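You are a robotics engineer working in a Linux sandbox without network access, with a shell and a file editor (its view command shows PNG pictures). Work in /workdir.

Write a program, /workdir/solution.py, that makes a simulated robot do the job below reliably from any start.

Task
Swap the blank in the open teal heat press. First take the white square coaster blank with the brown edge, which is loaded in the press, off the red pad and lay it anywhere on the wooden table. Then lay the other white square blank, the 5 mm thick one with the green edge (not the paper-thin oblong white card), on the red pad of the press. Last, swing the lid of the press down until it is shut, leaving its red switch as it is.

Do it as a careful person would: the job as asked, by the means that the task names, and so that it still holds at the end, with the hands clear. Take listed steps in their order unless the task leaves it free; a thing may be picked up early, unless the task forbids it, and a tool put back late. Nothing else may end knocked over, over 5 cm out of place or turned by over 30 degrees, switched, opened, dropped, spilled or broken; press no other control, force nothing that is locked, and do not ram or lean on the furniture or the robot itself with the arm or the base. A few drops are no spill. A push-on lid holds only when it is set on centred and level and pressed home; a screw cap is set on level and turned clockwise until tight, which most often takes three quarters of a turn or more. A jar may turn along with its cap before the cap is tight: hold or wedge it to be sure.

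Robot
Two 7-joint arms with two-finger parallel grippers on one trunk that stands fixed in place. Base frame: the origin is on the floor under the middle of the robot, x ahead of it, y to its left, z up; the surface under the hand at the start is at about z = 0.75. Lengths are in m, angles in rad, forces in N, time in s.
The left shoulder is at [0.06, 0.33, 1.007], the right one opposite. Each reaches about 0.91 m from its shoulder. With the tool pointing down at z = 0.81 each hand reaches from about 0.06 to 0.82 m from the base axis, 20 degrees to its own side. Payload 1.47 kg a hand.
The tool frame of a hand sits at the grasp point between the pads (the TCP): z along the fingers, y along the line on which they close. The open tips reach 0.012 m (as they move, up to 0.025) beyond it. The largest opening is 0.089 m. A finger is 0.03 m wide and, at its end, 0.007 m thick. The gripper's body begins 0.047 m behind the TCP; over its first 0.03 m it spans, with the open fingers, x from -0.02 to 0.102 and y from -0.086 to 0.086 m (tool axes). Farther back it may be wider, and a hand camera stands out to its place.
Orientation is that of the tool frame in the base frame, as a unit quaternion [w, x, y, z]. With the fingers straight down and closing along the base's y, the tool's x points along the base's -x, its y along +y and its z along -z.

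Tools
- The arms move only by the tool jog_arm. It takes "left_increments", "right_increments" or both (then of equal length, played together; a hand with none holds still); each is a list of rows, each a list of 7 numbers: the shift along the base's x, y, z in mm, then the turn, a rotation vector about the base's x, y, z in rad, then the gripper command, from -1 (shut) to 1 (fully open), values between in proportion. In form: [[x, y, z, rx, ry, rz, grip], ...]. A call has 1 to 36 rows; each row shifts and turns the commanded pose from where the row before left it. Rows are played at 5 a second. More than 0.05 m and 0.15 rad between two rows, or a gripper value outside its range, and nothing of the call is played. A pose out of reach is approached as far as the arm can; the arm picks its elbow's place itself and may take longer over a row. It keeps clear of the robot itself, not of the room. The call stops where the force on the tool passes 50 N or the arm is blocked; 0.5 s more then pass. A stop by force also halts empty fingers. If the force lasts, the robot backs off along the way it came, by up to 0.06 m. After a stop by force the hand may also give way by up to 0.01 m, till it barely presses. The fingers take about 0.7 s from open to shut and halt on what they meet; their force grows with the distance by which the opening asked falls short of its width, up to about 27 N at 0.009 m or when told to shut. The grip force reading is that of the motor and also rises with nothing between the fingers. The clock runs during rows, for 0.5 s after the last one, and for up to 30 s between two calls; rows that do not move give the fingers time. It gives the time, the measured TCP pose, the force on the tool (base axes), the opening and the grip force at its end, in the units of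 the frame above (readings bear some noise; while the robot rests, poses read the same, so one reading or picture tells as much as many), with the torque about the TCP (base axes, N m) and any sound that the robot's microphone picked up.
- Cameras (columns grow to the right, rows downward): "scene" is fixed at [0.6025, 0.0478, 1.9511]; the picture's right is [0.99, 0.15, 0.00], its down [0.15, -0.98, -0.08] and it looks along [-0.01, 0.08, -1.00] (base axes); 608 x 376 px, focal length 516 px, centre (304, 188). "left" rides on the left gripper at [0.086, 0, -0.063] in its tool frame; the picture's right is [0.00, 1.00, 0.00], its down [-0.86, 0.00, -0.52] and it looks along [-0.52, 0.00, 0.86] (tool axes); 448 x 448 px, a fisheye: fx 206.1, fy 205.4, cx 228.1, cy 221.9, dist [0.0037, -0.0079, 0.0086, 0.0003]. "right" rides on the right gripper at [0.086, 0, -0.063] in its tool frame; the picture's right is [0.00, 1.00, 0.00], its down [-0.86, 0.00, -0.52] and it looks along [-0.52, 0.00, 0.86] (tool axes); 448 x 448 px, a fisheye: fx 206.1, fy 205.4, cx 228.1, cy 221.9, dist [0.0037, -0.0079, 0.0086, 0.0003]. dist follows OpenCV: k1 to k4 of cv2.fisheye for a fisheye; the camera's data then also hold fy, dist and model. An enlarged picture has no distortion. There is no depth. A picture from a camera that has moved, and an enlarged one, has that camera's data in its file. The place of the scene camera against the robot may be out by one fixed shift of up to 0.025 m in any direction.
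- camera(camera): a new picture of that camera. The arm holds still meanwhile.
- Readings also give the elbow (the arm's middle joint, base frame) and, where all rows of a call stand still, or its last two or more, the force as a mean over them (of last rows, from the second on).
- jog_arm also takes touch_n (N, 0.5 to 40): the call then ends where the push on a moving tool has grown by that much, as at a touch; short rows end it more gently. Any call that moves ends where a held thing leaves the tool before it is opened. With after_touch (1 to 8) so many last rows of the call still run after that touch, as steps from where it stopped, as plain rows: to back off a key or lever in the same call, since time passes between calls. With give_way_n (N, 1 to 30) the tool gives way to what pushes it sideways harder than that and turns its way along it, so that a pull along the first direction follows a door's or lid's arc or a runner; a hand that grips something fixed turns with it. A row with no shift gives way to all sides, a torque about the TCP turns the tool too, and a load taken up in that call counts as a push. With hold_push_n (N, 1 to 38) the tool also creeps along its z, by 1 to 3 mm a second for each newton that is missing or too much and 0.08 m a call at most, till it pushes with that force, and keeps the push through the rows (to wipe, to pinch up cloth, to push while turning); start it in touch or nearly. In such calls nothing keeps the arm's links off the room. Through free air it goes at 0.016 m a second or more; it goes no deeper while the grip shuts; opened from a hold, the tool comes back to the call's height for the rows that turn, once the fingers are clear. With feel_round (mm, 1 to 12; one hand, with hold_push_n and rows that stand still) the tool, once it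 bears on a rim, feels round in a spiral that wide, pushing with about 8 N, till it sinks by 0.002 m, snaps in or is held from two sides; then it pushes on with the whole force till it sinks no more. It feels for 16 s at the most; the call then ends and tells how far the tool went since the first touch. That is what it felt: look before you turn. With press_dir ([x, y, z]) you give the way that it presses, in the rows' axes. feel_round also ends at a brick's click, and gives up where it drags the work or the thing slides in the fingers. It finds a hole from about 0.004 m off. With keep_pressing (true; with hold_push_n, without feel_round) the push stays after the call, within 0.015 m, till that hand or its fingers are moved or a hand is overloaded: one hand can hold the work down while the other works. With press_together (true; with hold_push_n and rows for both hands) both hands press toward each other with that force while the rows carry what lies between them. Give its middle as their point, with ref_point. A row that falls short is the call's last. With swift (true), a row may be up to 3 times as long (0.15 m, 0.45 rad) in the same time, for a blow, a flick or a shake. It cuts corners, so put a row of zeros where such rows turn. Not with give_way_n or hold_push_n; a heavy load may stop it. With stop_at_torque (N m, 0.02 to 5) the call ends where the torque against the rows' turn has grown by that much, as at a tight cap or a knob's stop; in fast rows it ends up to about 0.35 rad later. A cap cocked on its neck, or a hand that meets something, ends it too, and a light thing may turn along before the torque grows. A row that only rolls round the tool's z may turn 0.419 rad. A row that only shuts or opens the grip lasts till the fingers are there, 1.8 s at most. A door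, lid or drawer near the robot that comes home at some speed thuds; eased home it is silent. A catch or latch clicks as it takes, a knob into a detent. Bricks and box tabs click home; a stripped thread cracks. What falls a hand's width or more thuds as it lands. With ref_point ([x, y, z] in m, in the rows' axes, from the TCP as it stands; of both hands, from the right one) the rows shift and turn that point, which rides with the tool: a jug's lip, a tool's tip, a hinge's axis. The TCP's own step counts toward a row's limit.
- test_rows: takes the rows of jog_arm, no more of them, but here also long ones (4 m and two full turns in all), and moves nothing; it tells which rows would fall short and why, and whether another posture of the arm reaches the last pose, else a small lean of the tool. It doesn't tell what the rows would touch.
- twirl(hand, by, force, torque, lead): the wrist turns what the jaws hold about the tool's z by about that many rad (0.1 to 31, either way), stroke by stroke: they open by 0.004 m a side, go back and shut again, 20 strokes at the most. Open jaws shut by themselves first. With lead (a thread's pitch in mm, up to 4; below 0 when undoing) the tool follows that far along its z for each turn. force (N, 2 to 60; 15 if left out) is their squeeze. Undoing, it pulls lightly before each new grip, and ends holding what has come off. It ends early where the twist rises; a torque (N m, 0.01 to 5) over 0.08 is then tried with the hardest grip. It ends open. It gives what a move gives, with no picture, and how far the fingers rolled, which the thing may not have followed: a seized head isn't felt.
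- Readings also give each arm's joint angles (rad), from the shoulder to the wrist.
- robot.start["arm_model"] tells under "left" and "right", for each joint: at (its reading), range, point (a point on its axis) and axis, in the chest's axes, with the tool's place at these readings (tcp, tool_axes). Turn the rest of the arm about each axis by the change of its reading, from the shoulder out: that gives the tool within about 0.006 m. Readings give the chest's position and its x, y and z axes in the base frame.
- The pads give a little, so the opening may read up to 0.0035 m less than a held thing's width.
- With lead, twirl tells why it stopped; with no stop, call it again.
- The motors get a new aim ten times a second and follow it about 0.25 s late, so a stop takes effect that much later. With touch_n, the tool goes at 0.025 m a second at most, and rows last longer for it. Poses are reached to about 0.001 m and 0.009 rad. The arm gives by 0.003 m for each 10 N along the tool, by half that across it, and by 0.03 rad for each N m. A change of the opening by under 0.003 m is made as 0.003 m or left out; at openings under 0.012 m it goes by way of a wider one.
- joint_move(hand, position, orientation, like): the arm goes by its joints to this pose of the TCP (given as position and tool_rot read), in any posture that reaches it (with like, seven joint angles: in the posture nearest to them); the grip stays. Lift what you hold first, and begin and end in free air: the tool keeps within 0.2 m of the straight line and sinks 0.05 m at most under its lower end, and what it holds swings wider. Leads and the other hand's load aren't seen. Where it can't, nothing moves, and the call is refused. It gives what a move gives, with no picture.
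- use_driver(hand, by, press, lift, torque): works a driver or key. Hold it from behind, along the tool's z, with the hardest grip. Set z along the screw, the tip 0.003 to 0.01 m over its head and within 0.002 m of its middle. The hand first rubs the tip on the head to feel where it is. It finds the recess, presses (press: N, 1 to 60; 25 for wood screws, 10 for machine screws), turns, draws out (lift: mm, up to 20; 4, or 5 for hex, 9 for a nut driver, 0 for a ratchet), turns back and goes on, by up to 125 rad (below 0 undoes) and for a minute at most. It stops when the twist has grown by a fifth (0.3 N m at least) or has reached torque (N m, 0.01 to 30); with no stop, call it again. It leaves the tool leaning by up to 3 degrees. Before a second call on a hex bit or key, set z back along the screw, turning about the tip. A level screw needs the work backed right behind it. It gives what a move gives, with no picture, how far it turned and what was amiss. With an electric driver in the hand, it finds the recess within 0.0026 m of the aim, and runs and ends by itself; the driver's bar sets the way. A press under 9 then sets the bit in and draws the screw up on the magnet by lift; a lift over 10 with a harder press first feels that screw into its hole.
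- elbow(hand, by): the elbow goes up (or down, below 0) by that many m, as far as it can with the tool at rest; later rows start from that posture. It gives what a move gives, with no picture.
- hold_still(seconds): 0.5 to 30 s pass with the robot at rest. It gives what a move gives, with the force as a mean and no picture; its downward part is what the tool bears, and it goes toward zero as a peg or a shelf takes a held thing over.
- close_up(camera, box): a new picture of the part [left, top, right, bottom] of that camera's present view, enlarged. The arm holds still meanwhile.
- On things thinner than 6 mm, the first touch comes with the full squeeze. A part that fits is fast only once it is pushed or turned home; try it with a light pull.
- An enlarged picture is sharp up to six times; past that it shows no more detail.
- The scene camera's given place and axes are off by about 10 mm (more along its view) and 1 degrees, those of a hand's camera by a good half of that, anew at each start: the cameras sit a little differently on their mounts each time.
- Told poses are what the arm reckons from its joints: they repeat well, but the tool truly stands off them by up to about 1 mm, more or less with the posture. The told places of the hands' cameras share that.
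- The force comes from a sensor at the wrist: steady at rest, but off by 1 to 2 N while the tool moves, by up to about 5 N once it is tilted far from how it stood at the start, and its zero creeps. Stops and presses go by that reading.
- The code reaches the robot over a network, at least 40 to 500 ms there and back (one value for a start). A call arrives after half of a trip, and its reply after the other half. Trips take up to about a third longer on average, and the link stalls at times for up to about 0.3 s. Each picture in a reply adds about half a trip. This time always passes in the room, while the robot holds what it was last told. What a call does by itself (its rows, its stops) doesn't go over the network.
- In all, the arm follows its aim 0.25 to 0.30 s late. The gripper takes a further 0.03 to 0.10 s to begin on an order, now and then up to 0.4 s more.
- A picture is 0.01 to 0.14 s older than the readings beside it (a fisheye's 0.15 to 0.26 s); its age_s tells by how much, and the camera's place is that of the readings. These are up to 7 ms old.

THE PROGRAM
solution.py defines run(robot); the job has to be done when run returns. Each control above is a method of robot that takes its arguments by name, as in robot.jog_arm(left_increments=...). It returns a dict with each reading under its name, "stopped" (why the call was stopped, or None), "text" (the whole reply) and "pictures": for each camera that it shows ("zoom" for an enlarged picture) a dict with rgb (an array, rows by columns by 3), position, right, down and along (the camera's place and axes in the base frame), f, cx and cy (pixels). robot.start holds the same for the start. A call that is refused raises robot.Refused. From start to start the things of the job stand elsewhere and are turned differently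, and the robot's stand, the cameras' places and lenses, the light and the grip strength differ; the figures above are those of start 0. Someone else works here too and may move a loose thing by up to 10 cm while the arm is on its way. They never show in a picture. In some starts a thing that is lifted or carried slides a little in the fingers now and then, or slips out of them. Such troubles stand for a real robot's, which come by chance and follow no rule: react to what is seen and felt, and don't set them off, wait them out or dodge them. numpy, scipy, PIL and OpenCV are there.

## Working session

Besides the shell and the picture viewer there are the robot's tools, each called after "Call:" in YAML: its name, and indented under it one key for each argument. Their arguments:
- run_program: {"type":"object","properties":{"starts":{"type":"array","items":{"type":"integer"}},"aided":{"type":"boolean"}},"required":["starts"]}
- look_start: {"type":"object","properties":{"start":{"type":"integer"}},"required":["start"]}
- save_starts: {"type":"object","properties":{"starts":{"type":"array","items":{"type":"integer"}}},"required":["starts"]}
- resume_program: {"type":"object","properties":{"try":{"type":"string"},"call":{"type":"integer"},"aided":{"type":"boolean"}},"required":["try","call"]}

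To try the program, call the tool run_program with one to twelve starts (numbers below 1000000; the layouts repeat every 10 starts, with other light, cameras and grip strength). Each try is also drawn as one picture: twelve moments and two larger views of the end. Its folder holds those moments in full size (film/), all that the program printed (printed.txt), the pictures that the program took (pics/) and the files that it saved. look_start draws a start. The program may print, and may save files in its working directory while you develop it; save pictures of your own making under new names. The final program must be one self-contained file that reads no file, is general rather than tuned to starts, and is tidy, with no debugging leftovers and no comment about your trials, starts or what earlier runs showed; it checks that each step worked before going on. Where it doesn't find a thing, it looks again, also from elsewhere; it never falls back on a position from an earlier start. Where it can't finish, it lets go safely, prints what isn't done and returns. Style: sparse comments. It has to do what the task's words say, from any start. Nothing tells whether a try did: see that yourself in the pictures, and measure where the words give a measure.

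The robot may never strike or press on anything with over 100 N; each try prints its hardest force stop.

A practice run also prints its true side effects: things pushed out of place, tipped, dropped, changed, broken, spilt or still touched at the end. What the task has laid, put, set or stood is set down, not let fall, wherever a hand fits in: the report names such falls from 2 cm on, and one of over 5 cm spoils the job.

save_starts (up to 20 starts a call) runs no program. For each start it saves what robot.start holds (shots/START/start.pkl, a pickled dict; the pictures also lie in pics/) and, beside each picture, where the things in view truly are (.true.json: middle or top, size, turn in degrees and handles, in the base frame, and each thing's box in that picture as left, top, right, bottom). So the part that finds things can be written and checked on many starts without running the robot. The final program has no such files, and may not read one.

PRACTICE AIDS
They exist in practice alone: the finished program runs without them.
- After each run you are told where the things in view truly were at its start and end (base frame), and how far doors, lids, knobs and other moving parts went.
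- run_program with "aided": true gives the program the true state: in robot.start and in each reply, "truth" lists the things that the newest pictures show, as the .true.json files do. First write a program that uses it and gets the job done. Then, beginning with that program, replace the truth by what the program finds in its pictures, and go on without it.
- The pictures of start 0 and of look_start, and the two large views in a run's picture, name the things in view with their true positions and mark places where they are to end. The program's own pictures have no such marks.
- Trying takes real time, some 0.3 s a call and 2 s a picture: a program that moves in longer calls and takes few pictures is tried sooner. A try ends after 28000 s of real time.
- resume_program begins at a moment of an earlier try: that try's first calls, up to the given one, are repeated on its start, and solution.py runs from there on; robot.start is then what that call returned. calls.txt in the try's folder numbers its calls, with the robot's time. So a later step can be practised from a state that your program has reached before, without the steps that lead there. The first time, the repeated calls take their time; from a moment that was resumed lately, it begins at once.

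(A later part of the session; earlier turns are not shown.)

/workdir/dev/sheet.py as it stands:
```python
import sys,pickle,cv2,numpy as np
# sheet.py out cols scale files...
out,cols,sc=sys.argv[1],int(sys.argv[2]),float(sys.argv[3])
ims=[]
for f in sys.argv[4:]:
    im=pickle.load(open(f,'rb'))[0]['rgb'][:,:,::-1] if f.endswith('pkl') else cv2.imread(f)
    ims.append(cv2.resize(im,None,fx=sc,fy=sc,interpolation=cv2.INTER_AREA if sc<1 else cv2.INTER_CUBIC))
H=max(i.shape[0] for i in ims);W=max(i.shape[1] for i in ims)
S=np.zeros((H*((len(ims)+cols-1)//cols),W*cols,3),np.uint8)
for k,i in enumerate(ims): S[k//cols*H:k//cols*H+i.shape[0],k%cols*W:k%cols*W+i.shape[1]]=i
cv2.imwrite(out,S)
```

```bash
cd /workdir; python3 dev/sheet.py dev/v.png 4 1 runs/007_start8/p00_survey_*.pkl runs/007_start8/p01_hover_*.pkl runs/007_start8/p02_low_*.pkl runs/007_start8/p03_held_*.pkl runs/007_start8/p07_hover_*.pkl runs/007_start8/p08_low_*.pkl; cat runs/007_start8/printed.txt | cut -c1-330; nproc
```

```text
t=2.0 | l [0.4207 0.2602 1.1497] e0.8 F[ 0.3 -0.4 -0.1] q[ 1.4 -0.6 -0.8  1.8 -0.4  1.7 -2.5] | r [ 0.42   -0.2599  1.1494] e0.6 F[-0.1  0.1  0.1] q[ 0.6 -0.4 -0.3  1.8 -0.1  1.6 -2.9] 
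t=7.6 | l [0.5088 0.211  1.0706] e0.5 F[ 0.7 -1.  -0.7] q[ 0.2 -0.3  0.   2.1 -0.1  1.1  1.8] 
t=13.9 | r [ 0.5085 -0.1105  1.0708] e0.4 F[ 0.  -0.3  0.1] q[ 0.2 -0.1  0.3  2.  -0.1  1.1  2. ] 
== carry [0.787  0.175  0.7995] 6.000000000000009 [0.52 0.3  0.75] 14.990819684424666 {'left': np.float64(70.0), 'right': np.float64(51.0)}
t=16.5 | l [0.7661 0.2488 0.9814] e2.1 F[ 0.8 -1.  -0.7] q[ 0.2  0.6 -0.   1.3 -0.   0.9  1.8] | r [0.7773 0.0965 0.9756] e2.2 F[ 0.  -0.3  0.7] q[ 0.6  1.1  0.1  0.7 -0.5  0.8  2.2] 
t=18.7 | l [0.7663 0.2428 0.8319] e0.8 F[ 0.7 -0.7 -1.4] q[ 0.2  0.7 -0.   1.5 -0.1  0.6  1.8] | r [0.7762 0.1031 0.8256] e0.5 F[ 0.3 -0.1 -0.4] q[ 0.6  1.2  0.   0.8 -0.5  0.6  2.3] 
t=20.2 | l [0.7664 0.2425 0.8245] e13.2 F[ 1.  -0.8 -0.7] q[ 0.2  0.8 -0.   1.5 -0.1  0.6  1.8] stopped in row 5 (left hand): the force on the tool changed 
t=21.6 | r [0.7762 0.1034 0.8218] e16.1 F[ 0.7 -0.3  0.5] q[ 0.6  1.2  0.   0.8 -0.5  0.5  2.3] stopped in row 4 (right hand): the force on the tool changed
lift {'left': np.float64(0.0059403543431480865), 'right': np.float64(0.008927652447585073)}
t=22.4 | l [0.7664 0.2427 0.8255] e0.6 F[ 0.9 -0.8 -1.4] q[ 0.2  0.8 -0.   1.5 -0.1  0.6  1.8] | r [0.7753 0.1029 0.8227] e0.5 F[ 0.4 -0.3 -0.1] q[ 0.6  1.2  0.   0.8 -0.5  0.5  2.3] 
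t=24.0 | l [0.7677 0.2338 0.8252] e1.5 F[ 0.9  1.  -0.5] q[ 0.2  0.8 -0.   1.5 -0.1  0.6  1.8] | r [0.7747 0.1128 0.8222] e1.3 F[ 0.9 -2.2 -0.1] q[ 0.6  1.2  0.   0.7 -0.5  0.6  2.3] 
squeeze -0.002 1.865997622248219
t=24.8 | l [0.7683 0.2341 0.8253] e4.7 F[ 0.5  4.1 -0.6] q[ 0.2  0.8 -0.   1.5 -0.1  0.6  1.8] | r [0.7756 0.1133 0.8223] e3.8 F[ 0.8 -5.5  0.5] q[ 0.6  1.3  0.   0.7 -0.5  0.6  2.3] 
squeeze -0.004854375743047432 5.064146956916842
t=25.9 | l [0.7687 0.2345 0.8253] e6.9 F[ 0.3  5.7 -0.6] q[ 0.2  0.8 -0.   1.4 -0.1  0.6  1.8] | r [0.7754 0.1141 0.8224] e4.8 F[ 1.  -6.9  0.7] q[ 0.6  1.3  0.   0.7 -0.5  0.6  2.3] 
squeeze -0.006709329819010919 6.5768354926227826
t=26.7 | l [0.7687 0.2345 0.8253] e7.2 F[ 0.2  5.9 -0.5] q[ 0.2  0.8 -0.   1.4 -0.1  0.6  1.8] | r [0.7754 0.1141 0.8224] e5.1 F[ 0.8 -6.9  0.6] q[ 0.6  1.3  0.   0.7 -0.5  0.6  2.3] 
squeeze -0.007 6.671061258996227
t=28.2 | l [0.7684 0.2346 0.8539] e7.4 F[ 0.5  6.4 -1.1] q[ 0.2  0.7 -0.   1.4 -0.1  0.6  1.8] | r [0.7757 0.1141 0.8511] e5.4 F[ 1.  -7.  -0.5] q[ 0.6  1.2  0.   0.7 -0.5  0.6  2.3] 
squeeze 6.964191404443326
{'name': 'brown edged coaster blank', 'centre': [0.787, 0.176, 0.831], 'size': [0.09, 0.09, 0.005], 'yaw': -174.0, 'tilt': 0, 'foot_top_z': [0.828, 0.834]}
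t=32.3 | l [0.4918 0.3526 0.8542] e4.3 F[-1.2  7.1 -0.8] q[ 0.1 -0.1 -0.2  2.6 -0.3  0.3  1.9] | r [0.5208 0.2359 0.8507] e8.5 F[ 2.6 -8.  -0.4] q[ 1.1  0.7 -0.2  1.5 -0.7  0.4  2.8] 
squeeze 8.090673002715153
{'name': 'brown edged coaster blank', 'centre': [0.521, 0.299, 0.83], 'size': [0.09, 0.09, 0.005], 'yaw': -162.0, 'tilt': 3, 'foot_top_z': [0.826, 0.835]}
t=34.1 | l [0.492  0.3531 0.783 ] e4.7 F[-1.8  6.4 -1.1] q[ 0.2  0.2 -0.3  2.6 -0.4  0.   2.1] | r [0.5203 0.2365 0.7795] e7.7 F[ 2.7 -7.3 -0.7] q[ 1.2  0.9 -0.3  1.5 -0.7  0.3  2.9] 
t=35.4 | l [0.4933 0.3514 0.7796] e10.2 F[ 0.1 -1.9  0.5] q[ 0.2  0.2 -0.3  2.6 -0.4 -0.   2.1] | r [0.5196 0.237  0.7727] e8.8 F[ 0.3  0.1 -0.4] q[ 1.2  0.9 -0.3  1.5 -0.7  0.3  2.9] stopped in row 4 (left hand): the force on the tool changed 
down {'left': np.float64(0.010240354343147906), 'right': np.float64(0.009027652447585133)}
t=36.6 | l [0.4896 0.3639 0.7801] e0.7 F[ 1.  -1.3 -1.1] q[ 0.1  0.2 -0.2  2.7 -0.4 -0.   2. ] | r [0.5198 0.2283 0.7734] e0.2 F[ 0.3 -0.2 -0.2] q[ 1.2  0.9 -0.4  1.6 -0.6  0.2  2.8] 
t=38.4 | l [0.4873 0.3705 0.9301] e0.7 F[ 1.  -0.8 -1.2] q[ 0.  -0.3 -0.1  2.6 -0.1  0.5  1.8] | r [0.5224 0.2215 0.9252] e1.3 F[ 0.6  0.  -0.2] q[ 1.2  0.6 -0.4  1.6 -0.4  0.4  2.6] 
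{'name': 'brown edged coaster blank', 'centre': [0.517, 0.313, 0.752], 'size': [0.09, 0.09, 0.005], 'yaw': -166.0, 'tilt': 0, 'foot_top_z': [0.75, 0.755]}
t=41.3 | l [0.5085 0.2117 1.0707] e1.0 F[ 0.6 -0.9 -0.8] q[ 0.2 -0.3  0.1  2.1 -0.   1.1  1.8] | r [ 0.5089 -0.1112  1.0715] e0.6 F[ 0.   0.1 -0.2] q[ 0.9 -0.1 -0.4  2.  -0.2  1.1  2.1] 
18.0 51.0 None
-72.0 51.0 right hand would fall short: row 2 (row 2: the arm would meet the robot's body; short by 0.109 m and 0.0 rad; another posture of the arm reaches the last pose)
18.0 70.0 None
-72.0 70.0 None
18.0 85.0 None
-72.0 85.0 None
== carry [ 0.491 -0.059  0.75 ] 18.0 [0.787  0.175  0.7995] 6.000000000000009 {'left': np.float64(70.0), 'right': np.float64(51.0)}
t=44.0 | l [0.4545 0.0095 0.9291] e1.0 F[ 1.  -0.9 -1.2] q[ 0.3  0.1  0.5  2.2 -0.5  0.8  2.9] | r [ 0.4972 -0.1373  0.9238] e0.6 F[ 0.2 -0.2 -0.2] q[ 0.7 -0.2 -0.4  2.6 -0.8 -0.   2.3] 
t=47.1 | l [0.4578 0.0046 0.7814] e1.5 F[ 0.7 -0.5 -1.2] q[ 1.   0.4 -0.2  2.2 -0.5  0.4  3.1] | r [ 0.4957 -0.1311  0.7764] e1.0 F[ 0.5 -0.3 -0.1] q[-0.   0.5  0.6  2.6  0.5 -0.7  1.1] 
t=48.3 | l [0.4568 0.004  0.7791] e17.2 F[ 0.5 -0.9 -0.9] q[ 1.   0.4 -0.2  2.2 -0.5  0.4  3.1] stopped in row 3 (left hand): the force on the tool changed 
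t=49.6 | r [ 0.4954 -0.1319  0.7719] e15.7 F[ 0.2 -0.2  0.3] q[-0.   0.5  0.6  2.6  0.4 -0.7  1.1] stopped in row 4 (right hand): the force on the tool changed
lift {'left': np.float64(0.010040354343147968), 'right': np.float64(0.008527652447585117)}
t=50.5 | l [0.4565 0.0048 0.7803] e1.4 F[ 0.8 -0.9 -1.1] q[ 1.   0.4 -0.2  2.2 -0.5  0.4  3.1] | r [ 0.4955 -0.132   0.7731] e0.8 F[ 0.5 -0.2 -0.3] q[-0.   0.5  0.6  2.6  0.4 -0.7  1.1] 
t=52.0 | l [ 0.46   -0.0055  0.7795] e1.6 F[ 0.6 -1.1 -0.9] q[ 1.1  0.4 -0.4  2.2 -0.4  0.4  3. ] | r [ 0.4917 -0.1213  0.7729] e0.3 F[ 0.3 -0.2 -0.3] q[ 0.   0.5  0.6  2.6  0.5 -0.7  1.1] 
squeeze -0.002 -0.0951056516295154
t=52.9 | l [ 0.461  -0.0089  0.7796] e1.0 F[ 0.9 -1.1 -1.1] q[ 1.1  0.4 -0.4  2.2 -0.4  0.4  3. ] | r [ 0.4906 -0.1184  0.7727] e0.0 F[ 0.6 -0.1 -0.4] q[ 0.   0.5  0.6  2.6  0.5 -0.7  1.1] 
squeeze -0.005 -0.14265847744427307
t=53.7 | l [ 0.4613 -0.0109  0.7798] e1.0 F[ 0.7 -1.  -1.1] q[ 1.2  0.4 -0.4  2.2 -0.4  0.4  3. ] | r [ 0.4899 -0.1165  0.7727] e0.1 F[ 0.5  0.1 -0.5] q[ 0.   0.5  0.6  2.6  0.5 -0.7  1.1] 
squeeze -0.007 -0.17476045354028336
t=54.5 | l [ 0.4612 -0.0108  0.7796] e1.2 F[ 0.9 -0.9 -1.1] q[ 1.2  0.4 -0.4  2.2 -0.4  0.4  3. ] | r [ 0.4899 -0.1167  0.7727] e0.2 F[ 0.6  0.  -0.5] q[ 0.   0.5  0.6  2.6  0.5 -0.7  1.1] 
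squeeze -0.007 -0.09510565162951537
t=56.7 | l [ 0.4609 -0.0107  0.8594] e1.4 F[ 1.  -1.  -0.9] q[ 1.2  0.2 -0.4  2.2 -0.4  0.6  2.9] | r [ 0.4902 -0.1166  0.8518] e0.5 F[ 0.   0.2 -0.1] q[ 0.   0.1  0.6  2.7  0.6 -0.4  1.1] 
squeeze -0.34592007710501993
{'name': 'green edged coaster blank', 'centre': [0.44, -0.061, 0.752], 'size': [0.09, 0.09, 0.005], 'yaw': 19.0, 'tilt': 0, 'foot_top_z': [0.75, 0.755]}
t=60.7 | l [0.5747 0.0786 0.8593] e244.2 F[ 1.  -0.9 -1.1] q[ 0.9  0.3 -0.4  2.1 -0.2  0.5  2.4] | r [ 0.6043 -0.0235  0.8519] e221.6 F[0.4 0.1 0.1] q[ 1.1  0.5 -0.5  2.1  0.8 -0.1  1.2]  left hand out of reach, approached as far as the arm can: row 8 (row 8: the arm would meet the other arm; short by 0.011 m and 0.0 rad)
squeeze -0.16485755379538905
{'name': 'green edged coaster blank', 'centre': [0.44, -0.061, 0.752], 'size': [0.09, 0.09, 0.005], 'yaw': 19.0, 'tilt': 0, 'foot_top_z': [0.75, 0.755]}
t=64.8 | l [0.7691 0.2265 0.8368] e1.2 F[ 1.1 -1.1 -0.9] q[ 0.3  0.8 -0.2  1.4  0.1  0.6  1.7] | r [0.7738 0.1197 0.8295] e1.0 F[ 0.4 -0.2 -0.2] q[ 0.9  1.4 -0.8  0.7  0.6  0.6  1.9] 
t=66.6 | l [0.7688 0.2265 0.8255] e2.3 F[ 0.9 -0.5 -1.2] q[ 0.3  0.8 -0.2  1.4  0.1  0.6  1.7] | r [0.7737 0.1203 0.8218] e5.8 F[ 0.3 -0.1 -0.3] q[ 0.9  1.4 -0.8  0.7  0.6  0.6  1.9] stopped in row 5 (right hand): the force on the tool changed
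down {'left': np.float64(0.0066403543431480805), 'right': np.float64(0.008627652447585066)}
t=68.8 | l [0.7669 0.2419 0.8263] e0.4 F[ 1.2 -0.8 -1. ] q[ 0.3  0.8 -0.2  1.5  0.1  0.6  1.7] | r [0.7759 0.1035 0.8217] e0.9 F[ 0.2 -0.1 -0.3] q[ 0.9  1.3 -0.8  0.8  0.6  0.6  1.9] 
t=70.6 | l [0.7656 0.2493 0.9798] e0.7 F[ 1.  -0.7 -0.8] q[ 0.3  0.6 -0.2  1.3  0.1  0.9  1.7] | r [0.7765 0.0967 0.9741] e0.6 F[ 0.1 -0.5 -0.2] q[ 0.9  1.1 -0.8  0.7  0.5  0.8  1.9] 
{'name': 'green edged coaster blank', 'centre': [0.44, -0.061, 0.752], 'size': [0.09, 0.09, 0.005], 'yaw': 19.0, 'tilt': 0, 'foot_top_z': [0.75, 0.755]}
t=74.0 | l [0.5087 0.2102 1.0715] e0.8 F[ 0.8 -0.5 -1.1] q[ 0.4 -0.3 -0.1  2.1 -0.1  1.1  1.8] | r [ 0.5092 -0.1113  1.0716] e0.9 F[0. 0. 0.] q[ 2.4  0.3 -2.   1.9  0.2  1.1  1.8] 
== lid
t=76.8 | r [ 0.4214 -0.2998  1.1498] e1.4 F[-0.1 -0.3  0.1] q[ 2.5  0.7 -2.7  2.1  0.4  1.4  1.2] 
pitch 42.0
t=79.2 | l [0.7758 0.1732 1.1531] e1.2 F[ 2.6 -1.8 -2.1] q[ 0.4  0.4 -0.2  1.4 -0.4  0.6  2.2] 
t=80.4 | l [0.8273 0.1788 1.1063] e1.0 F[ 2.8 -2.4 -2.2] q[ 0.3  0.6 -0.2  1.2 -0.3  0.6  2.1] 
t=83.2 | l [0.8609 0.1829 1.0761] e1.3 F[ 2.4 -1.9 -1.9] q[ 0.3  0.7 -0.2  1.1 -0.3  0.6  2.1] 
t=84.9 | l [0.8608 0.1829 1.0741] e0.8 F[ 0.8 -1.9 -5.8] q[ 0.3  0.7 -0.2  1.1 -0.3  0.6  2.1] 
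opening 0.0183 1.9
t=86.7 | l [0.8608 0.1829 1.074 ] e0.9 F[ 2.5 -1.8 -2.2] q[ 0.3  0.7 -0.2  1.1 -0.3  0.6  2.1] 
t=88.1 | l [0.8184 0.1789 1.0647] e0.6 F[ 2.2 -2.  -1.7] q[ 0.4  0.6 -0.2  1.4 -0.4  0.4  2.2] 
70 71.1 0.0244
t=90.5 | l [0.7788 0.1741 1.0472] e0.4 F[ 0.1 -2.2 -4.9] q[ 0.5  0.4 -0.3  1.6 -0.4  0.4  2.3] 
60 59.3 0.0252
t=92.0 | l [0.7263 0.1687 1.0096] e1.3 F[ 2.3 -2.1 -3.8] q[ 0.6  0.3 -0.4  1.9 -0.7  0.2  2.5] 
45 44.5 0.0248
t=93.5 | l [0.6854 0.1642 0.9593] e1.9 F[ 1.9 -2.8 -4.1] q[ 0.8  0.3 -0.6  2.  -1.   0.1  2.9] 
30 29.4 0.0248
t=95.0 | l [0.6585 0.1614 0.8983] e0.8 F[ 0.2 -2.1 -4.3] q[ 1.2  0.5 -1.   2.1 -1.  -0.1  3.1] 
15 14.0 0.0248
t=96.5 | l [0.6507 0.1609 0.8591] e0.4 F[ 1.  -2.6 -7.8] q[ 1.2  0.7 -1.1  2.2 -0.8 -0.3  3.1] 
6 4.8 0.0252
t=97.8 | l [0.6498 0.1608 0.8494] e1.0 F[  0.   -2.1 -10.3] q[ 1.2  0.7 -1.1  2.2 -0.7 -0.3  2.9] 
4 2.4 0.0256
t=99.2 | l [0.6496 0.1607 0.8423] e1.2 F[-0.3 -2.3 -8.5] q[ 1.2  0.8 -1.1  2.2 -0.6 -0.3  2.9] 
2 0.8 0.0256
t=100.3 | l [0.6496 0.1608 0.8375] e1.2 F[ 0.8 -2.5 -8.8] q[ 1.2  0.8 -1.   2.2 -0.5 -0.3  2.8] 
1 -0.3 0.0256
t=101.4 | l [0.6493 0.1609 0.8355] e2.9 F[-0.9 -1.7 -5. ] q[ 1.2  0.8 -1.   2.2 -0.5 -0.3  2.8]  heard: click
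0 -0.7 0.0252
t=103.3 | l [0.6478 0.1613 0.8284] e1.0 F[ 2.3 -1.5 -2.1] q[ 1.2  0.8 -1.   2.2 -0.3 -0.3  2.7] 
-1 -1.2 0.0244
t=104.4 | l [0.6483 0.1611 0.825 ] e1.2 F[ 3.  -2.1 -0.5] q[ 1.2  0.8 -1.   2.2 -0.3 -0.3  2.7] 
-2 -1.2 0.0248
t=106.4 | l [0.6487 0.1605 0.838 ] e0.8 F[ 2.5 -1.8 -2.1] q[ 1.2  0.7 -1.   2.2 -0.3 -0.3  2.6] 
t=108.6 | l [0.5932 0.1557 0.8892] e1.9 F[ 2.4 -1.9 -1.7] q[ 1.6  0.6 -1.3  2.4 -0.3 -0.2  2.6] 
t=111.3 | l [0.5094 0.2108 1.0724] e1.5 F[ 0.9 -0.6 -0.8] q[ 2.6  0.3 -2.4  2.1  0.2  1.1  1.6] | r [ 0.5098 -0.1104  1.0705] e1.3 F[-0.1  0.   0.2] q[ 2.3  0.4 -2.   1.9  0.3  1.1  1.7] 
-1.2
2
```

View /workdir/dev/v.png

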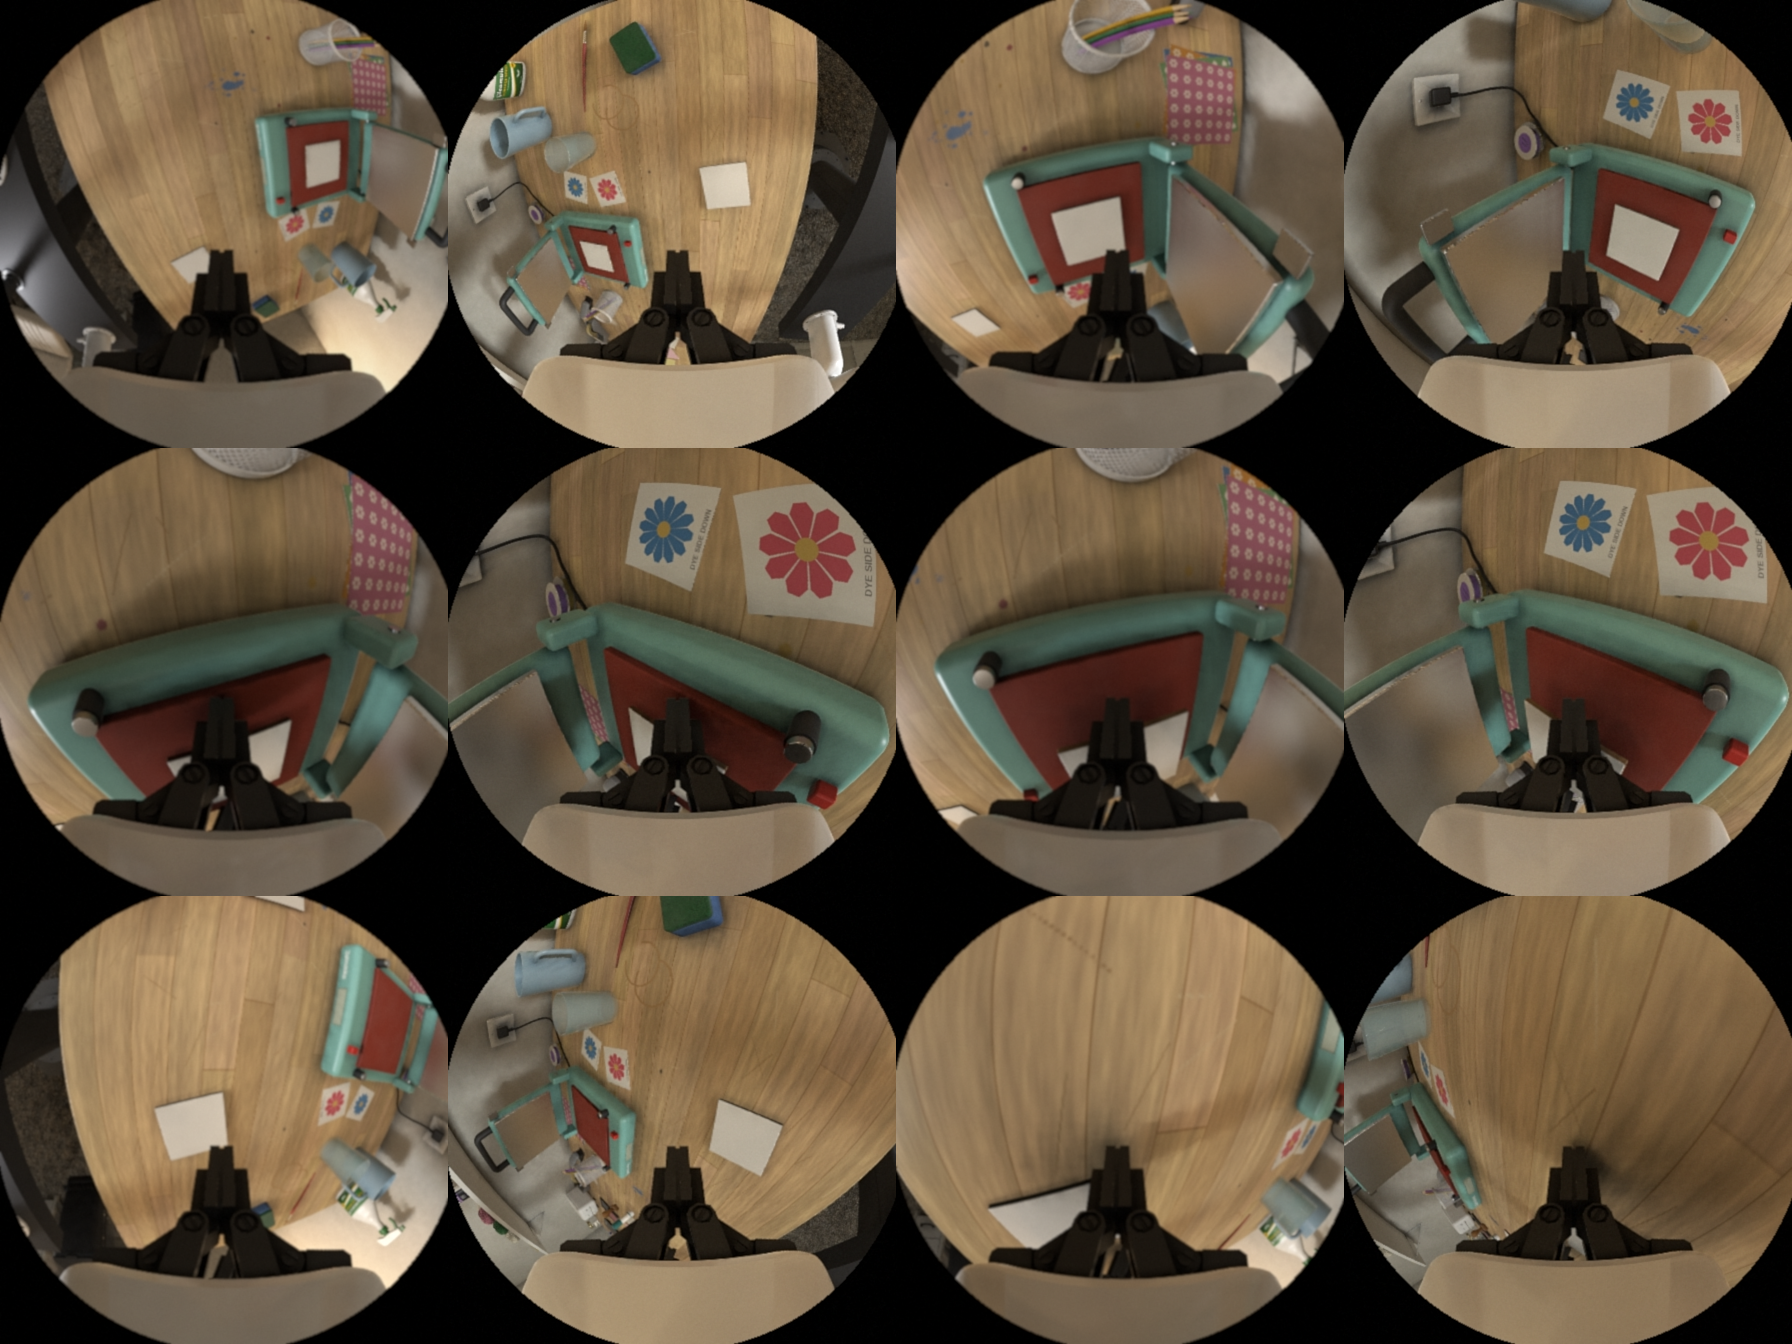

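```bash
cd /workdir; cat > dev/m2.py <<'EOF'
import pickle
import cv2
import numpy as np
from scipy.spatial.transform import Rotation
np.set_printoptions(precision=4, suppress=True, linewidth=150)

HANDS = ("left", "right")
SIDE = {"left": 1, "right": -1}
UP = np.array([0.0, 0.0, 1.0])
SHOULDER = {h: np.array([0.06, 0.33 * s, 1.007]) for h, s in SIDE.items()}
POSTURE = {"left": [0.15, 0.1, 0.0, 2.0, 0.0, 0.8, 1.7], "right": [0.3, 0.1, 0.0, 2.0, 0.0, 0.8, 1.9]}
WRIST_REACH = 0.638
TIP = 0.0235
LEAN = np.radians(2.5)
TABLE_Z = 0.75
HALF = 0.045

def heading(yaw): return np.array([np.cos(yaw), np.sin(yaw), 0.0])
def across(yaw): return heading(yaw + np.pi / 2)
def wrap(a, period): return (a + period / 2) % period - period / 2

def tool_axes(hand, yaw, pitch, lean=0.0):
    out = SIDE[hand] * across(yaw)
    ahead = np.cos(pitch) * heading(yaw) - np.sin(pitch) * UP
    x, z = np.cos(lean) * out + np.sin(lean) * ahead, np.cos(lean) * ahead - np.sin(lean) * out
    return np.column_stack([x, np.cross(z, x), z])

def beside(hand, point, yaw, pitch, gap):
    s = SIDE[hand]
    axes = tool_axes(hand, yaw, pitch, LEAN)
    corner = axes @ [-0.015, -0.0065 * s, TIP]
    return point + s * across(yaw) * (HALF + gap) - 0.003 * heading(yaw) - corner, axes

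def in_reach(hand, pose):
    p, axes = pose
    d = SHOULDER[hand] - (p - 0.247 * axes[:, 2])
    along = d @ axes[:, 2]
    return np.hypot(along, np.sqrt(d @ d - along ** 2) - 0.076) < WRIST_REACH

class Rig:
    def __init__(self, robot):
        self.robot = robot
        self.state = robot.start
        self.grip = {h: 1.0 for h in HANDS}
        self.aim = {h: self.pose(h) for h in HANDS}
        self.truth = {}
        self.n = 0
        self.note(robot.start)
    def note(self, r):
        for t in r.get('truth') or []: self.truth[t['name']] = t
    def pose(self, hand):
        w, x, y, z = self.state[hand + "_tool_rot"]
        return np.array(self.state[hand + "_position"]), Rotation.from_quat([x, y, z, w]).as_matrix()
    def force(self, hand): return np.array(self.state[hand + "_force"])
    def rows(self, path, step):
        rows = {h: [] for h in path[0]}
        at = dict(self.aim)
        for goal in path:
            legs = {h: np.r_[1000 * (p - at[h][0]), Rotation.from_matrix(a @ at[h][1].T).as_rotvec()] for h, (p, a) in goal.items()}
            size = max(max(np.linalg.norm(v[:3]) / 1000, np.linalg.norm(v[3:]) * 0.33) for v in legs.values())
            n = max(1, int(np.ceil(size / step - 1e-6)))
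            for h, v in legs.items():
                rows[h] += [[*(v / n).tolist(), self.grip[h]]] * n
            at.update(goal)
        return rows
    def trouble(self, path):
        t = self.robot.test_rows(**{h + "_increments": r for h, r in self.rows(path, 9).items()})
        return None if "every row is in reach" in t["text"] else t["text"]
    def move(self, *path, step=0.04, **options):
        rows = self.rows(path, step)
        for i in range(0, len(next(iter(rows.values()))), 36):
            self.state = self.robot.jog_arm(**{h + "_increments": r[i:i + 36] for h, r in rows.items()}, **options)
            if self.state["stopped"] or "out of reach" in self.state["text"]:
                self.log(path[-1])
                self.aim.update({h: self.pose(h) for h in rows})
                return False
        self.aim.update(path[-1])
        self.log(path[-1])
        return True
    def log(self, goal):
        r = self.state
        print(f"t={r['t']:.1f}", *[f"| {h[0]} {self.pose(h)[0]} e{np.round((self.pose(h)[0]-goal[h][0])*1000,1)} r{np.round(np.degrees(Rotation.from_matrix(goal[h][1].T@self.pose(h)[1]).as_rotvec()),1)} F{self.force(h)} q{np.round(r[h+'_joint angles'],1)}" for h in goal], (r['stopped'] or '')[:60], *[l for l in r['text'].split('\n') if 'reach' in l or 'sound' in l or 'heard' in l])
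    def swing(self, hand, pose):
        x, y, z, w = Rotation.from_matrix(pose[1]).as_quat().tolist()
        self.state = self.robot.joint_move(hand=hand, position=pose[0].tolist(), orientation=[w, x, y, z], like=POSTURE[hand])
        self.aim[hand] = self.pose(hand)
        self.log({hand: pose})
    def look(self, tag, cams=HANDS):
        for c in cams:
            r = self.robot.camera(camera=c); self.note(r)
            pickle.dump((r['pictures'][c], {k: v for k, v in self.state.items() if k != 'pictures'}, dict(self.truth)), open(f'p{self.n:02d}_{tag}_{c}.pkl', 'wb'))
        self.n += 1
    def say(self, name):
        t = self.truth[name]; print('  ##', name[:5], t['centre'], t['yaw'], t['tilt'], t['foot_top_z'])

def pair(point, yaw, pitch, gap, lift=None):
    return {h: beside(h, point + UP * (lift[h] if lift else 0), yaw, pitch[h], gap) for h in HANDS}

def steepest(spots, top=70):
    return {h: next((e for e in np.radians(np.arange(top, 41, -1)) if all(in_reach(h, beside(h, p, y, e, 0)) for p, y in spots)), np.radians(42)) for h in HANDS}

def where(rig, name):
    t = rig.truth[name]
    return np.r_[t['centre'][:2], 0.75 if t['centre'][2] < 0.77 else 0.7995], wrap(np.radians(t['yaw']), np.pi / 2)

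def carry(rig, name, way, pitch):
    src, yaw0 = where(rig, name); dst, yaw1 = way[-1]
    print('== carry', src, np.degrees(yaw0), dst, np.degrees(yaw1), {h: np.degrees(e) for h, e in pitch.items()})
    print(rig.trouble([pair(src + 0.16 * UP, yaw0, pitch, 0.015), pair(src, yaw0, pitch, 0.009), pair(src, yaw0, pitch, -0.009)] + [pair(p, y, pitch, -0.009) for p, y in way]))
    rig.move(pair(src + 0.16 * UP, yaw0, pitch, 0.015))
    rig.look('hover')
    gap = 0.010
    for _ in range(3):
        src, yaw0 = where(rig, name)
        rig.move(pair(src + 0.05 * UP, yaw0, pitch, gap), pair(src + 0.012 * UP, yaw0, pitch, gap), step=0.03)
        rig.look('near'); rig.say(name)
        if np.linalg.norm(where(rig, name)[0] - src) < 0.003: break
        print('MOVED'); rig.move(pair(src + 0.05 * UP, yaw0, pitch, gap))
    lift = {}
    for h in HANDS:
        low = beside(h, src - 0.008 * UP, yaw0, pitch[h], gap)
        rig.move({h: low}, step=0.003, touch_n=3)
        lift[h] = rig.pose(h)[0][2] - low[0][2] - 0.008 + 0.0004
    print('lift', lift)
    rig.move(pair(src, yaw0, pitch, gap, lift))
    zero = {h: rig.force(h) for h in HANDS}
    squeeze = lambda yaw: np.mean([SIDE[h] * (rig.force(h) - zero[h]) @ across(yaw) for h in HANDS])
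    span = lambda: np.linalg.norm(np.subtract(*[rig.pose(h)[0] + rig.pose(h)[1] @ [-0.015, -0.0065 * SIDE[h], TIP] for h in HANDS]))
    gap = -0.006
    rig.move(pair(src, yaw0, pitch, gap, lift), step=0.004)
    print('squeeze', squeeze(yaw0), span())
    rig.look('low'); rig.say(name)
    at, y = src, yaw0
    for p, yn in [(src + 0.018 * UP, yaw0)] + way[:-1] + [(dst + 0.008 * UP, yaw1)]:
        n = int(max(np.linalg.norm(p - at) / 0.019, abs(yn - y) / 0.055)) + 1
        rig.move(*[pair(at + (p - at) * u, y + (yn - y) * u, pitch, gap, lift) for u in np.arange(1, n + 1) / n], step=0.04)
        at, y = p, yn
        print('squeeze', squeeze(y), span()); rig.look('held', ['left']); rig.say(name)
    rig.move(pair(dst, yaw1, pitch, gap, lift), step=0.003)
    print('squeeze', squeeze(y), span()); rig.look('held', ['left']); rig.say(name)
    rig.move(pair(dst + 0.001 * UP, yaw1, pitch, 0.008, lift), step=0.004)
    rig.move(pair(dst + 0.03 * UP, yaw1, pitch, 0.008), pair(dst + 0.16 * UP, yaw1, pitch, 0.015))
    rig.look('hover'); rig.say(name)

def tip_len(o):
    y = 0.035465 - (0.0888 - o) / 2
    return 0.012 + np.sqrt(0.055 ** 2 - y * y) - 0.042039

def slide(rig, name, h, dst, yaw1):
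    src, yaw0 = where(rig, name)
    turn = wrap(yaw1 - yaw0, np.pi / 2)
    print('== slide', h, src, np.degrees(yaw0), dst, np.degrees(yaw1))
    o = 'right' if h == 'left' else 'left'
    rig.move({o: (np.array([0.42, 0.33 * SIDE[o], 1.1]), rig.aim[o][1])})
    top = lambda p, y, z: {h: (p + UP * (0.005 + tip_len(0.044) + z), tool_axes(h, y, np.pi / 2))}
    rig.grip[h] = 0.0
    y0 = -turn / 2 - SIDE[h] * 0.3
    print(rig.trouble([top(src, y0, 0.14), top(src, y0, 0), top(dst, y0 + turn, 0)]))
    rig.move(top(src, y0, 0.14)); rig.look('over', [h])
    for _ in range(3):
        src, yaw0 = where(rig, name)
        rig.move(top(src, y0, 0.012)); rig.look('close', [h]); rig.say(name)
        if np.linalg.norm(where(rig, name)[0] - src) < 0.003: break
        print('MOVED')
    turn = wrap(yaw1 - yaw0, np.pi / 2)
    rig.move(top(src, y0, -0.008), step=0.003, touch_n=3)
    z = rig.pose(h)[0][2] - top(src, y0, 0)[h][0][2]
    print('touch', z)
    rig.move(top(dst, y0 + turn, z), step=0.02, hold_push_n=5)
    print(rig.state['text'][-400:])
    rig.look('close', [h]); rig.say(name)
    rig.aim[h] = rig.pose(h)
    rig.move({h: (rig.aim[h][0] + 0.14 * UP, rig.aim[h][1])}); rig.look('over', [h]); rig.say(name)
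    rig.grip[h] = -1.0

def home(rig):
    survey = pair(np.array([0.52, 0.05, 1.05]), 0, {h: np.radians(75) for h in HANDS}, 0.10)
    rig.move(survey)
    for h in HANDS: rig.swing(h, survey[h])
    rig.look('survey')

def run(robot):
    rig = Rig(robot)
    T = rig.truth
    B, G = 'brown edged coaster blank', 'green edged coaster blank'
    pad = np.array(T['heat press pad']['top']); pad[2] = 0.7995
    pyaw = wrap(np.radians(T['heat press pad']['yaw']), np.pi)
    rig.grip = {h: -1.0 for h in HANDS}
    rig.move({h: (np.array([0.42, 0.26 * SIDE[h], 1.15]), rig.aim[h][1]) for h in HANDS})
    survey = pair(np.array([0.52, 0.05, 1.05]), 0, {h: np.radians(75) for h in HANDS}, 0.10)
    for h in HANDS: rig.swing(h, survey[h])
    rig.look('survey')
    pitch = steepest([(pad, pyaw), (pad + 0.04 * UP, pyaw)])
    g = np.r_[T[G]['centre'][:2], TABLE_Z]
    stage = pad - 0.2 * heading(pyaw); stage[2] = TABLE_Z
    s = 1 if (g - stage) @ across(pyaw) < 0 else -1
    spot = stage + s * 0.19 * across(pyaw) - 0.02 * heading(pyaw)
    ys = np.arctan2(spot[1], spot[0]) * 0.5
    carry(rig, B, [(stage + 0.0675 * UP, pyaw), (stage + 0.016 * UP, pyaw), (spot + 0.016 * UP, ys), (spot, ys)], pitch)
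    home(rig)
    slide(rig, G, 'left' if g[1] + stage[1] > 0 else 'right', stage, pyaw)
    home(rig)
    carry(rig, G, [(stage + 0.0675 * UP, pyaw), (pad + 0.018 * UP, pyaw), (pad, pyaw)], pitch)
    home(rig)
EOF
cp dev/m2.py solution.py
```

```text
(no output)
```

Call:
run_program:
  starts: [0,3]
  aided: true

```text
start 0: the program ran to its end; ended at 95 s after 87 calls; force stops 0; side effects: none; picture: runs/008_start0/film.png
truly, at the start (base frame, m): brown edged coaster blank middle [0.736, 0.213, 0.802], turned -176.0 degrees; craft table top [0.636, 0.512, 0.75], turned -176.0 degrees; green edged coaster blank middle [0.329, -0.025, 0.752], turned 143.0 degrees; heat press pad top [0.736, 0.213, 0.799], turned -176.0 degrees; heat press lid middle [0.837, 0.221, 0.93], turned to 79.9 degrees (shut -1.0, open 80.0)
truly, at the end (base frame, m): brown edged coaster blank middle [0.503, 0.387, 0.752], turned -161.0 degrees; craft table top [0.636, 0.512, 0.75], turned -176.0 degrees; green edged coaster blank middle [0.734, 0.212, 0.802], turned -176.0 degrees; heat press pad top [0.736, 0.213, 0.799], turned -176.0 degrees; heat press lid middle [0.837, 0.221, 0.93], turned to 79.8 degrees (shut -1.0, open 80.0); heat press switch middle [0.633, 0.146, 0.798], slid to 0.0 (shut 0.0, open 0.016); heat press platen middle [0.815, 0.219, 0.935], turned to -0.1 degrees (shut -2.0, open 2.0); sponge middle [0.616, -0.277, 0.766]; brush water glass middle [0.752, -0.076, 0.8], turned -176.0 degrees; heat press middle [0.741, 0.214, 0.795], turned -176.0 degrees; flower transfer sheet middle [0.704, 0.035, 0.75], turned -72.0 degrees; art brush middle [0.746, -0.267, 0.755], turned -91.0 degrees; colored pencil middle [0.779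, 0.46, 0.82], turned 180.0 degrees; colored pencil middle [0.779, 0.467, 0.82], turned -176.0 degrees; colored pencil middle [0.778, 0.474, 0.82], turned -171.0 degrees
truly, parts that move: heat press lid turns from -1 (shut) to 80 (open) degrees: 79.9 at the start, 79.8 to 79.9 on the way, 79.8 at the end; heat press switch slides from 0 (shut) to 16 (open) mm: 0 at the start, 0 to 0 on the way, 0 at the end; heat press platen turns from -2 (shut) to 2 (open) degrees: -0 at the start, -0.1 to -0 on the way, -0.1 at the end
03
  ## green [0.536, 0.196, 0.769] -177.0 1 [0.766, 0.773]
t=80.8 | l [0.5281 0.2579 0.8426] e[ 0.1  4.3 -0.3] r[ 0.   0.  -0.2] F[-0.6  7.3 -0.2] q[ 0.2  0.1 -0.   2.5 -0.1  0.2  1.9] | r [0.5325 0.1364 0.839 ] e[ 2.9 -7.  -2.1] r[-0.4  1.   0.3] F[ 0.  -7.1  0.2] q[ 1.4  0.7 -0.6  1.8 -0.3  0.3  2.7] 
squeeze 7.759023979011287 0.08991519504225472
  ## green [0.537, 0.197, 0.818] -175.0 0 [0.816, 0.821]
t=84.0 | l [0.7267 0.2742 0.8421] e[-0.8  6.7 -0.8] r[ 0.1  0.6 -0.1] F[-0.9  6.4 -0.7] q[ 0.1  0.6 -0.   1.7 -0.   0.5  1.8] | r [0.7314 0.1526 0.8384] e[ 2.3 -4.8 -2.7] r[-0.1  0.8 -0. ] F[-0.2 -5.7 -0.1] q[ 0.8  1.2 -0.3  0.8 -0.1  0.7  2.3] 
squeeze 6.615313144899696 0.09020698837954647
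  ## green [0.735, 0.214, 0.818] -175.0 0 [0.815, 0.821]
t=85.0 | l [0.7272 0.2741 0.8327] e[-0.3  6.6 -0.2] r[ 0.1  0.6 -0.1] F[-0.4  5.9 -0.6] q[ 0.1  0.6 -0.   1.7 -0.   0.5  1.8] | r [0.7312 0.1525 0.8293] e[ 2.1 -4.9 -1.8] r[-0.   0.7 -0.1] F[-0.2 -5.9  0.2] q[ 0.8  1.2 -0.3  0.8 -0.1  0.7  2.3] 
squeeze 6.448239418924691 0.09010064794135694
  ## green [0.736, 0.213, 0.808] -175.0 0 [0.805, 0.811]
t=86.4 | l [0.7271 0.2739 0.8267] e[-0.4  6.4  1.8] r[ 0.   0.5 -0.1] F[-1.   6.6  2.2] q[ 0.1  0.6 -0.   1.7 -0.   0.5  1.8] | r [0.7314 0.1522 0.823 ] e[ 2.3 -5.2 -0.1] r[0.2 0.8 0. ] F[-0.9 -6.5  2. ] q[ 0.8  1.2 -0.3  0.8 -0.1  0.7  2.3] 
squeeze 7.09316822790637 0.09024192727375048
  ## green [0.736, 0.213, 0.803] -175.0 0 [0.8, 0.805]
t=88.0 | l [0.7257 0.2813 0.8255] e[-0.8 -0.2 -0.4] r[ 0.  -0.2  0.2] F[ 0.2 -0.2  0. ] q[ 0.1  0.6  0.   1.7 -0.   0.4  1.7] | r [0.7299 0.1435 0.8247] e[-0.2  0.1  0.6] r[ 0.1  0.1 -0. ] F[-0.4  0.8 -0.3] q[ 0.8  1.2 -0.3  0.9 -0.1  0.6  2.3] 
t=89.8 | l [0.7256 0.2878 0.9831] e[-0.4 -0.7 -0.1] r[ 0.  -0.   0.1] F[-0.3 -0.2 -0.2] q[ 0.1  0.4  0.   1.6 -0.   0.8  1.7] | r [0.7305 0.1365 0.9823] e[-0.1  0.1  0.4] r[ 0.1  0.1 -0. ] F[-0.5  0.4  0.3] q[ 0.8  1.  -0.3  0.7 -0.   0.9  2.2] 
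  ## green [0.734, 0.212, 0.802] -176.0 0 [0.8, 0.805]
t=92.6 | l [0.5172 0.2105 1.0743] e[-0.2 -0.5  0.6] r[-0.2  0.1 -0.1] F[ 0.1 -0.5  0. ] q[ 0.2 -0.2  0.1  2.1 -0.   1.   1.8] | r [ 0.517  -0.1109  1.0738] e[-0.4  0.1  0.1] r[-0.  -0.1  0.2] F[-0.6  0.3  0.4] q[ 0.9 -0.1 -0.4  1.9 -0.1  1.1  2.1] 
t=93.5 | l [0.5171 0.211  1.0739] e[-0.3 -0.   0.2] r[-0.   0.1 -0.1] F[ 0.1 -0.2  0.2] q[ 0.2 -0.2  0.1  2.1 -0.   1.   1.8] 
t=95.0 | r [ 0.5173 -0.1107  1.0738] e[-0.1  0.3  0.1] r[-0.   0.1  0.2] F[0.  0.3 0.3] q[ 0.4 -0.1  0.   1.9 -0.1  1.1  2.1]

start 3: the program ran to its end; ended at 94 s after 87 calls; force stops 0; side effects: none; picture: runs/008_start3/film.png
truly, at the start (base frame, m): brown edged coaster blank middle [0.782, 0.067, 0.802], turned 177.0 degrees; craft table top [0.719, 0.375, 0.75], turned 177.0 degrees; green edged coaster blank middle [0.616, -0.133, 0.752], turned 97.0 degrees; heat press pad top [0.782, 0.067, 0.799], turned 177.0 degrees; heat press lid middle [0.883, 0.063, 0.93], turned to 79.9 degrees (shut -1.0, open 80.0)
truly, at the end (base frame, m): brown edged coaster blank middle [0.572, 0.268, 0.752], turned -167.0 degrees; craft table top [0.719, 0.375, 0.75], turned 177.0 degrees; green edged coaster blank middle [0.782, 0.067, 0.802], turned 87.0 degrees; heat press pad top [0.782, 0.067, 0.799], turned 177.0 degrees; heat press lid middle [0.883, 0.063, 0.93], turned to 79.8 degrees (shut -1.0, open 80.0); heat press switch middle [0.672, 0.012, 0.798], slid to 0.0 (shut 0.0, open 0.016); flower transfer sheet middle [0.729, -0.106, 0.75], turned -79.0 degrees; brush water glass middle [0.764, -0.222, 0.8], turned 177.0 degrees; glue stick middle [0.664, 0.453, 0.798], turned 177.0 degrees; heat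 press platen middle [0.861, 0.064, 0.935], turned to -0.1 degrees (shut -2.0, open 2.0); heat press middle [0.787, 0.067, 0.795], turned 177.0 degrees; colored pencil middle [0.854, 0.307, 0.82], turned 173.0 degrees; colored pencil middle [0.855, 0.314, 0.82], turned 177.0 degrees; sponge middle [0.606, -0.405, 0.766]; colored pencil middle [0.854, 0.322, 0.82], turned -178.0 degrees; pen pot middle [0.838, 0.315, 0.799], turned 177.0 degrees
truly, parts that move: heat press lid turns from -1 (shut) to 80 (open) degrees: 79.9 at the start, 79.8 to 79.9 on the way, 79.8 at the end; heat press platen turns from -2 (shut) to 2 (open) degrees: -0 at the start, -0.1 to -0 on the way, -0.1 at the end; heat press switch slides from 0 (shut) to 16 (open) mm: 0 at the start, 0 to 0 on the way, 0 at the end
  5.8 -1.4] r[ 0.1  0.6 -0.3] F[ 0.4  7.  -0.1] q[ 0.3  0.3  0.1  2.2 -0.3  0.3  2.1] | r [0.5751 0.0172 0.8402] e[ 0.8 -5.6 -2.4] r[-0.2  0.7  0.1] F[-0.2 -6.4  0.6] q[ 0.5  0.5  0.1  1.9 -0.5  0.5  2.6] 
squeeze 6.6565871929908 0.08979582685380201
  ## green [0.583, 0.078, 0.819] 88.0 1 [0.816, 0.822]
t=81.3 | l [0.7816 0.1282 0.8417] e[ 1.4  6.  -1.7] r[ 0.1  0.7 -0. ] F[ 0.2  5.8 -0.1] q[ 0.2  0.9  0.1  1.2 -0.2  0.7  1.9] | r [0.7751 0.0073 0.8423] e[ 1.1 -5.  -0.3] r[-0.1  0.4  0. ] F[-0.2 -5.3  1.5] q[ 0.4  1.1  0.1  0.7 -0.3  0.9  2.2] 
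squeeze 5.502929632398745 0.0894950648533801
  ## green [0.784, 0.068, 0.819] 87.0 1 [0.816, 0.823]
t=82.2 | l [0.7816 0.1285 0.8329] e[ 1.4  6.3 -0.5] r[-0.1  0.6 -0. ] F[0.  5.3 0.1] q[ 0.2  0.9  0.1  1.2 -0.2  0.7  1.9] | r [0.7751 0.0073 0.8317] e[ 1.1 -5.  -0.9] r[-0.1  0.5  0. ] F[-0.4 -5.3  1.2] q[ 0.4  1.2  0.1  0.7 -0.3  0.9  2.2] 
squeeze 5.253272248710101 0.08980088570664815
  ## green [0.783, 0.068, 0.81] 87.0 1 [0.806, 0.813]
t=83.5 | l [0.7816 0.1284 0.8253] e[ 1.4  6.2 -0.1] r[-0.1  0.7 -0. ] F[0.1 6.1 0.5] q[ 0.2  0.9  0.1  1.2 -0.2  0.7  1.9] | r [0.7757 0.0074 0.8246] e[ 1.7 -4.9  0. ] r[-0.   0.3  0.2] F[-0.7 -6.1  2.2] q[ 0.4  1.2  0.1  0.8 -0.3  0.9  2.2] 
squeeze 6.062643067762349 0.08952685061830282
  ## green [0.784, 0.068, 0.802] 88.0 0 [0.8, 0.805]
t=85.0 | l [0.7808 0.1354 0.8256] e[-0.1 -0.8 -0.8] r[0.1 0.  0.2] F[ 0.  -0.3 -0.1] q[ 0.2  0.9  0.1  1.3 -0.2  0.7  1.9] | r [ 0.774  -0.0022  0.8257] e[ 0.7 -0.6  0.1] r[-0.  -0.  -0.1] F[0.1 0.2 1.1] q[ 0.4  1.1  0.1  0.9 -0.3  0.9  2.2] 
t=87.0 | l [0.7818 0.1432 0.9827] e[ 0.5  0.  -0.5] r[0.1 0.  0.2] F[-0.3 -0.1 -0.1] q[ 0.2  0.8  0.1  1.  -0.1  1.   1.8] | r [ 0.7715 -0.0086  0.9713] e[ -1.4   0.  -11.8] r[-0.  -0.  -0.1] F[0.3 0.1 1.2] q[ 0.4  1.2  0.1  0.3 -0.3  1.3  2.1]  right hand out of reach, approached as far as the arm can: row 5 (row 5: the arm is stretched; short by 0.011 m and 0.0 rad)
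  ## green [0.782, 0.067, 0.802] 87.0 0 [0.8, 0.805]
t=90.6 | l [0.5177 0.2106 1.0749] e[ 0.3 -0.4  1.2] r[ 0.   0.2 -0.1] F[0.  0.  0.2] q[ 0.1 -0.2  0.1  2.1 -0.   1.1  1.8] | r [ 0.5174 -0.1098  1.0751] e[0.  1.2 1.4] r[ 0.5  0.1 -0.1] F[-0.1 -0.2  0.8] q[ 0.3 -0.1  0.2  1.9 -0.1  1.1  2.1] 
t=92.3 | l [0.5174 0.2104 1.0737] e[ 0.  -0.6 -0. ] r[ 0.   0.2 -0.1] F[-0.1 -0.2  0.3] q[ 0.1 -0.2  0.1  2.1 -0.   1.1  1.8] 
t=93.9 | r [ 0.5174 -0.1114  1.074 ] e[ 0.  -0.4  0.3] r[-0.2 -0.1 -0.1] F[0.1 0.2 1.2] q[ 0.3 -0.1  0.2  1.9 -0.1  1.1  2.1]
```

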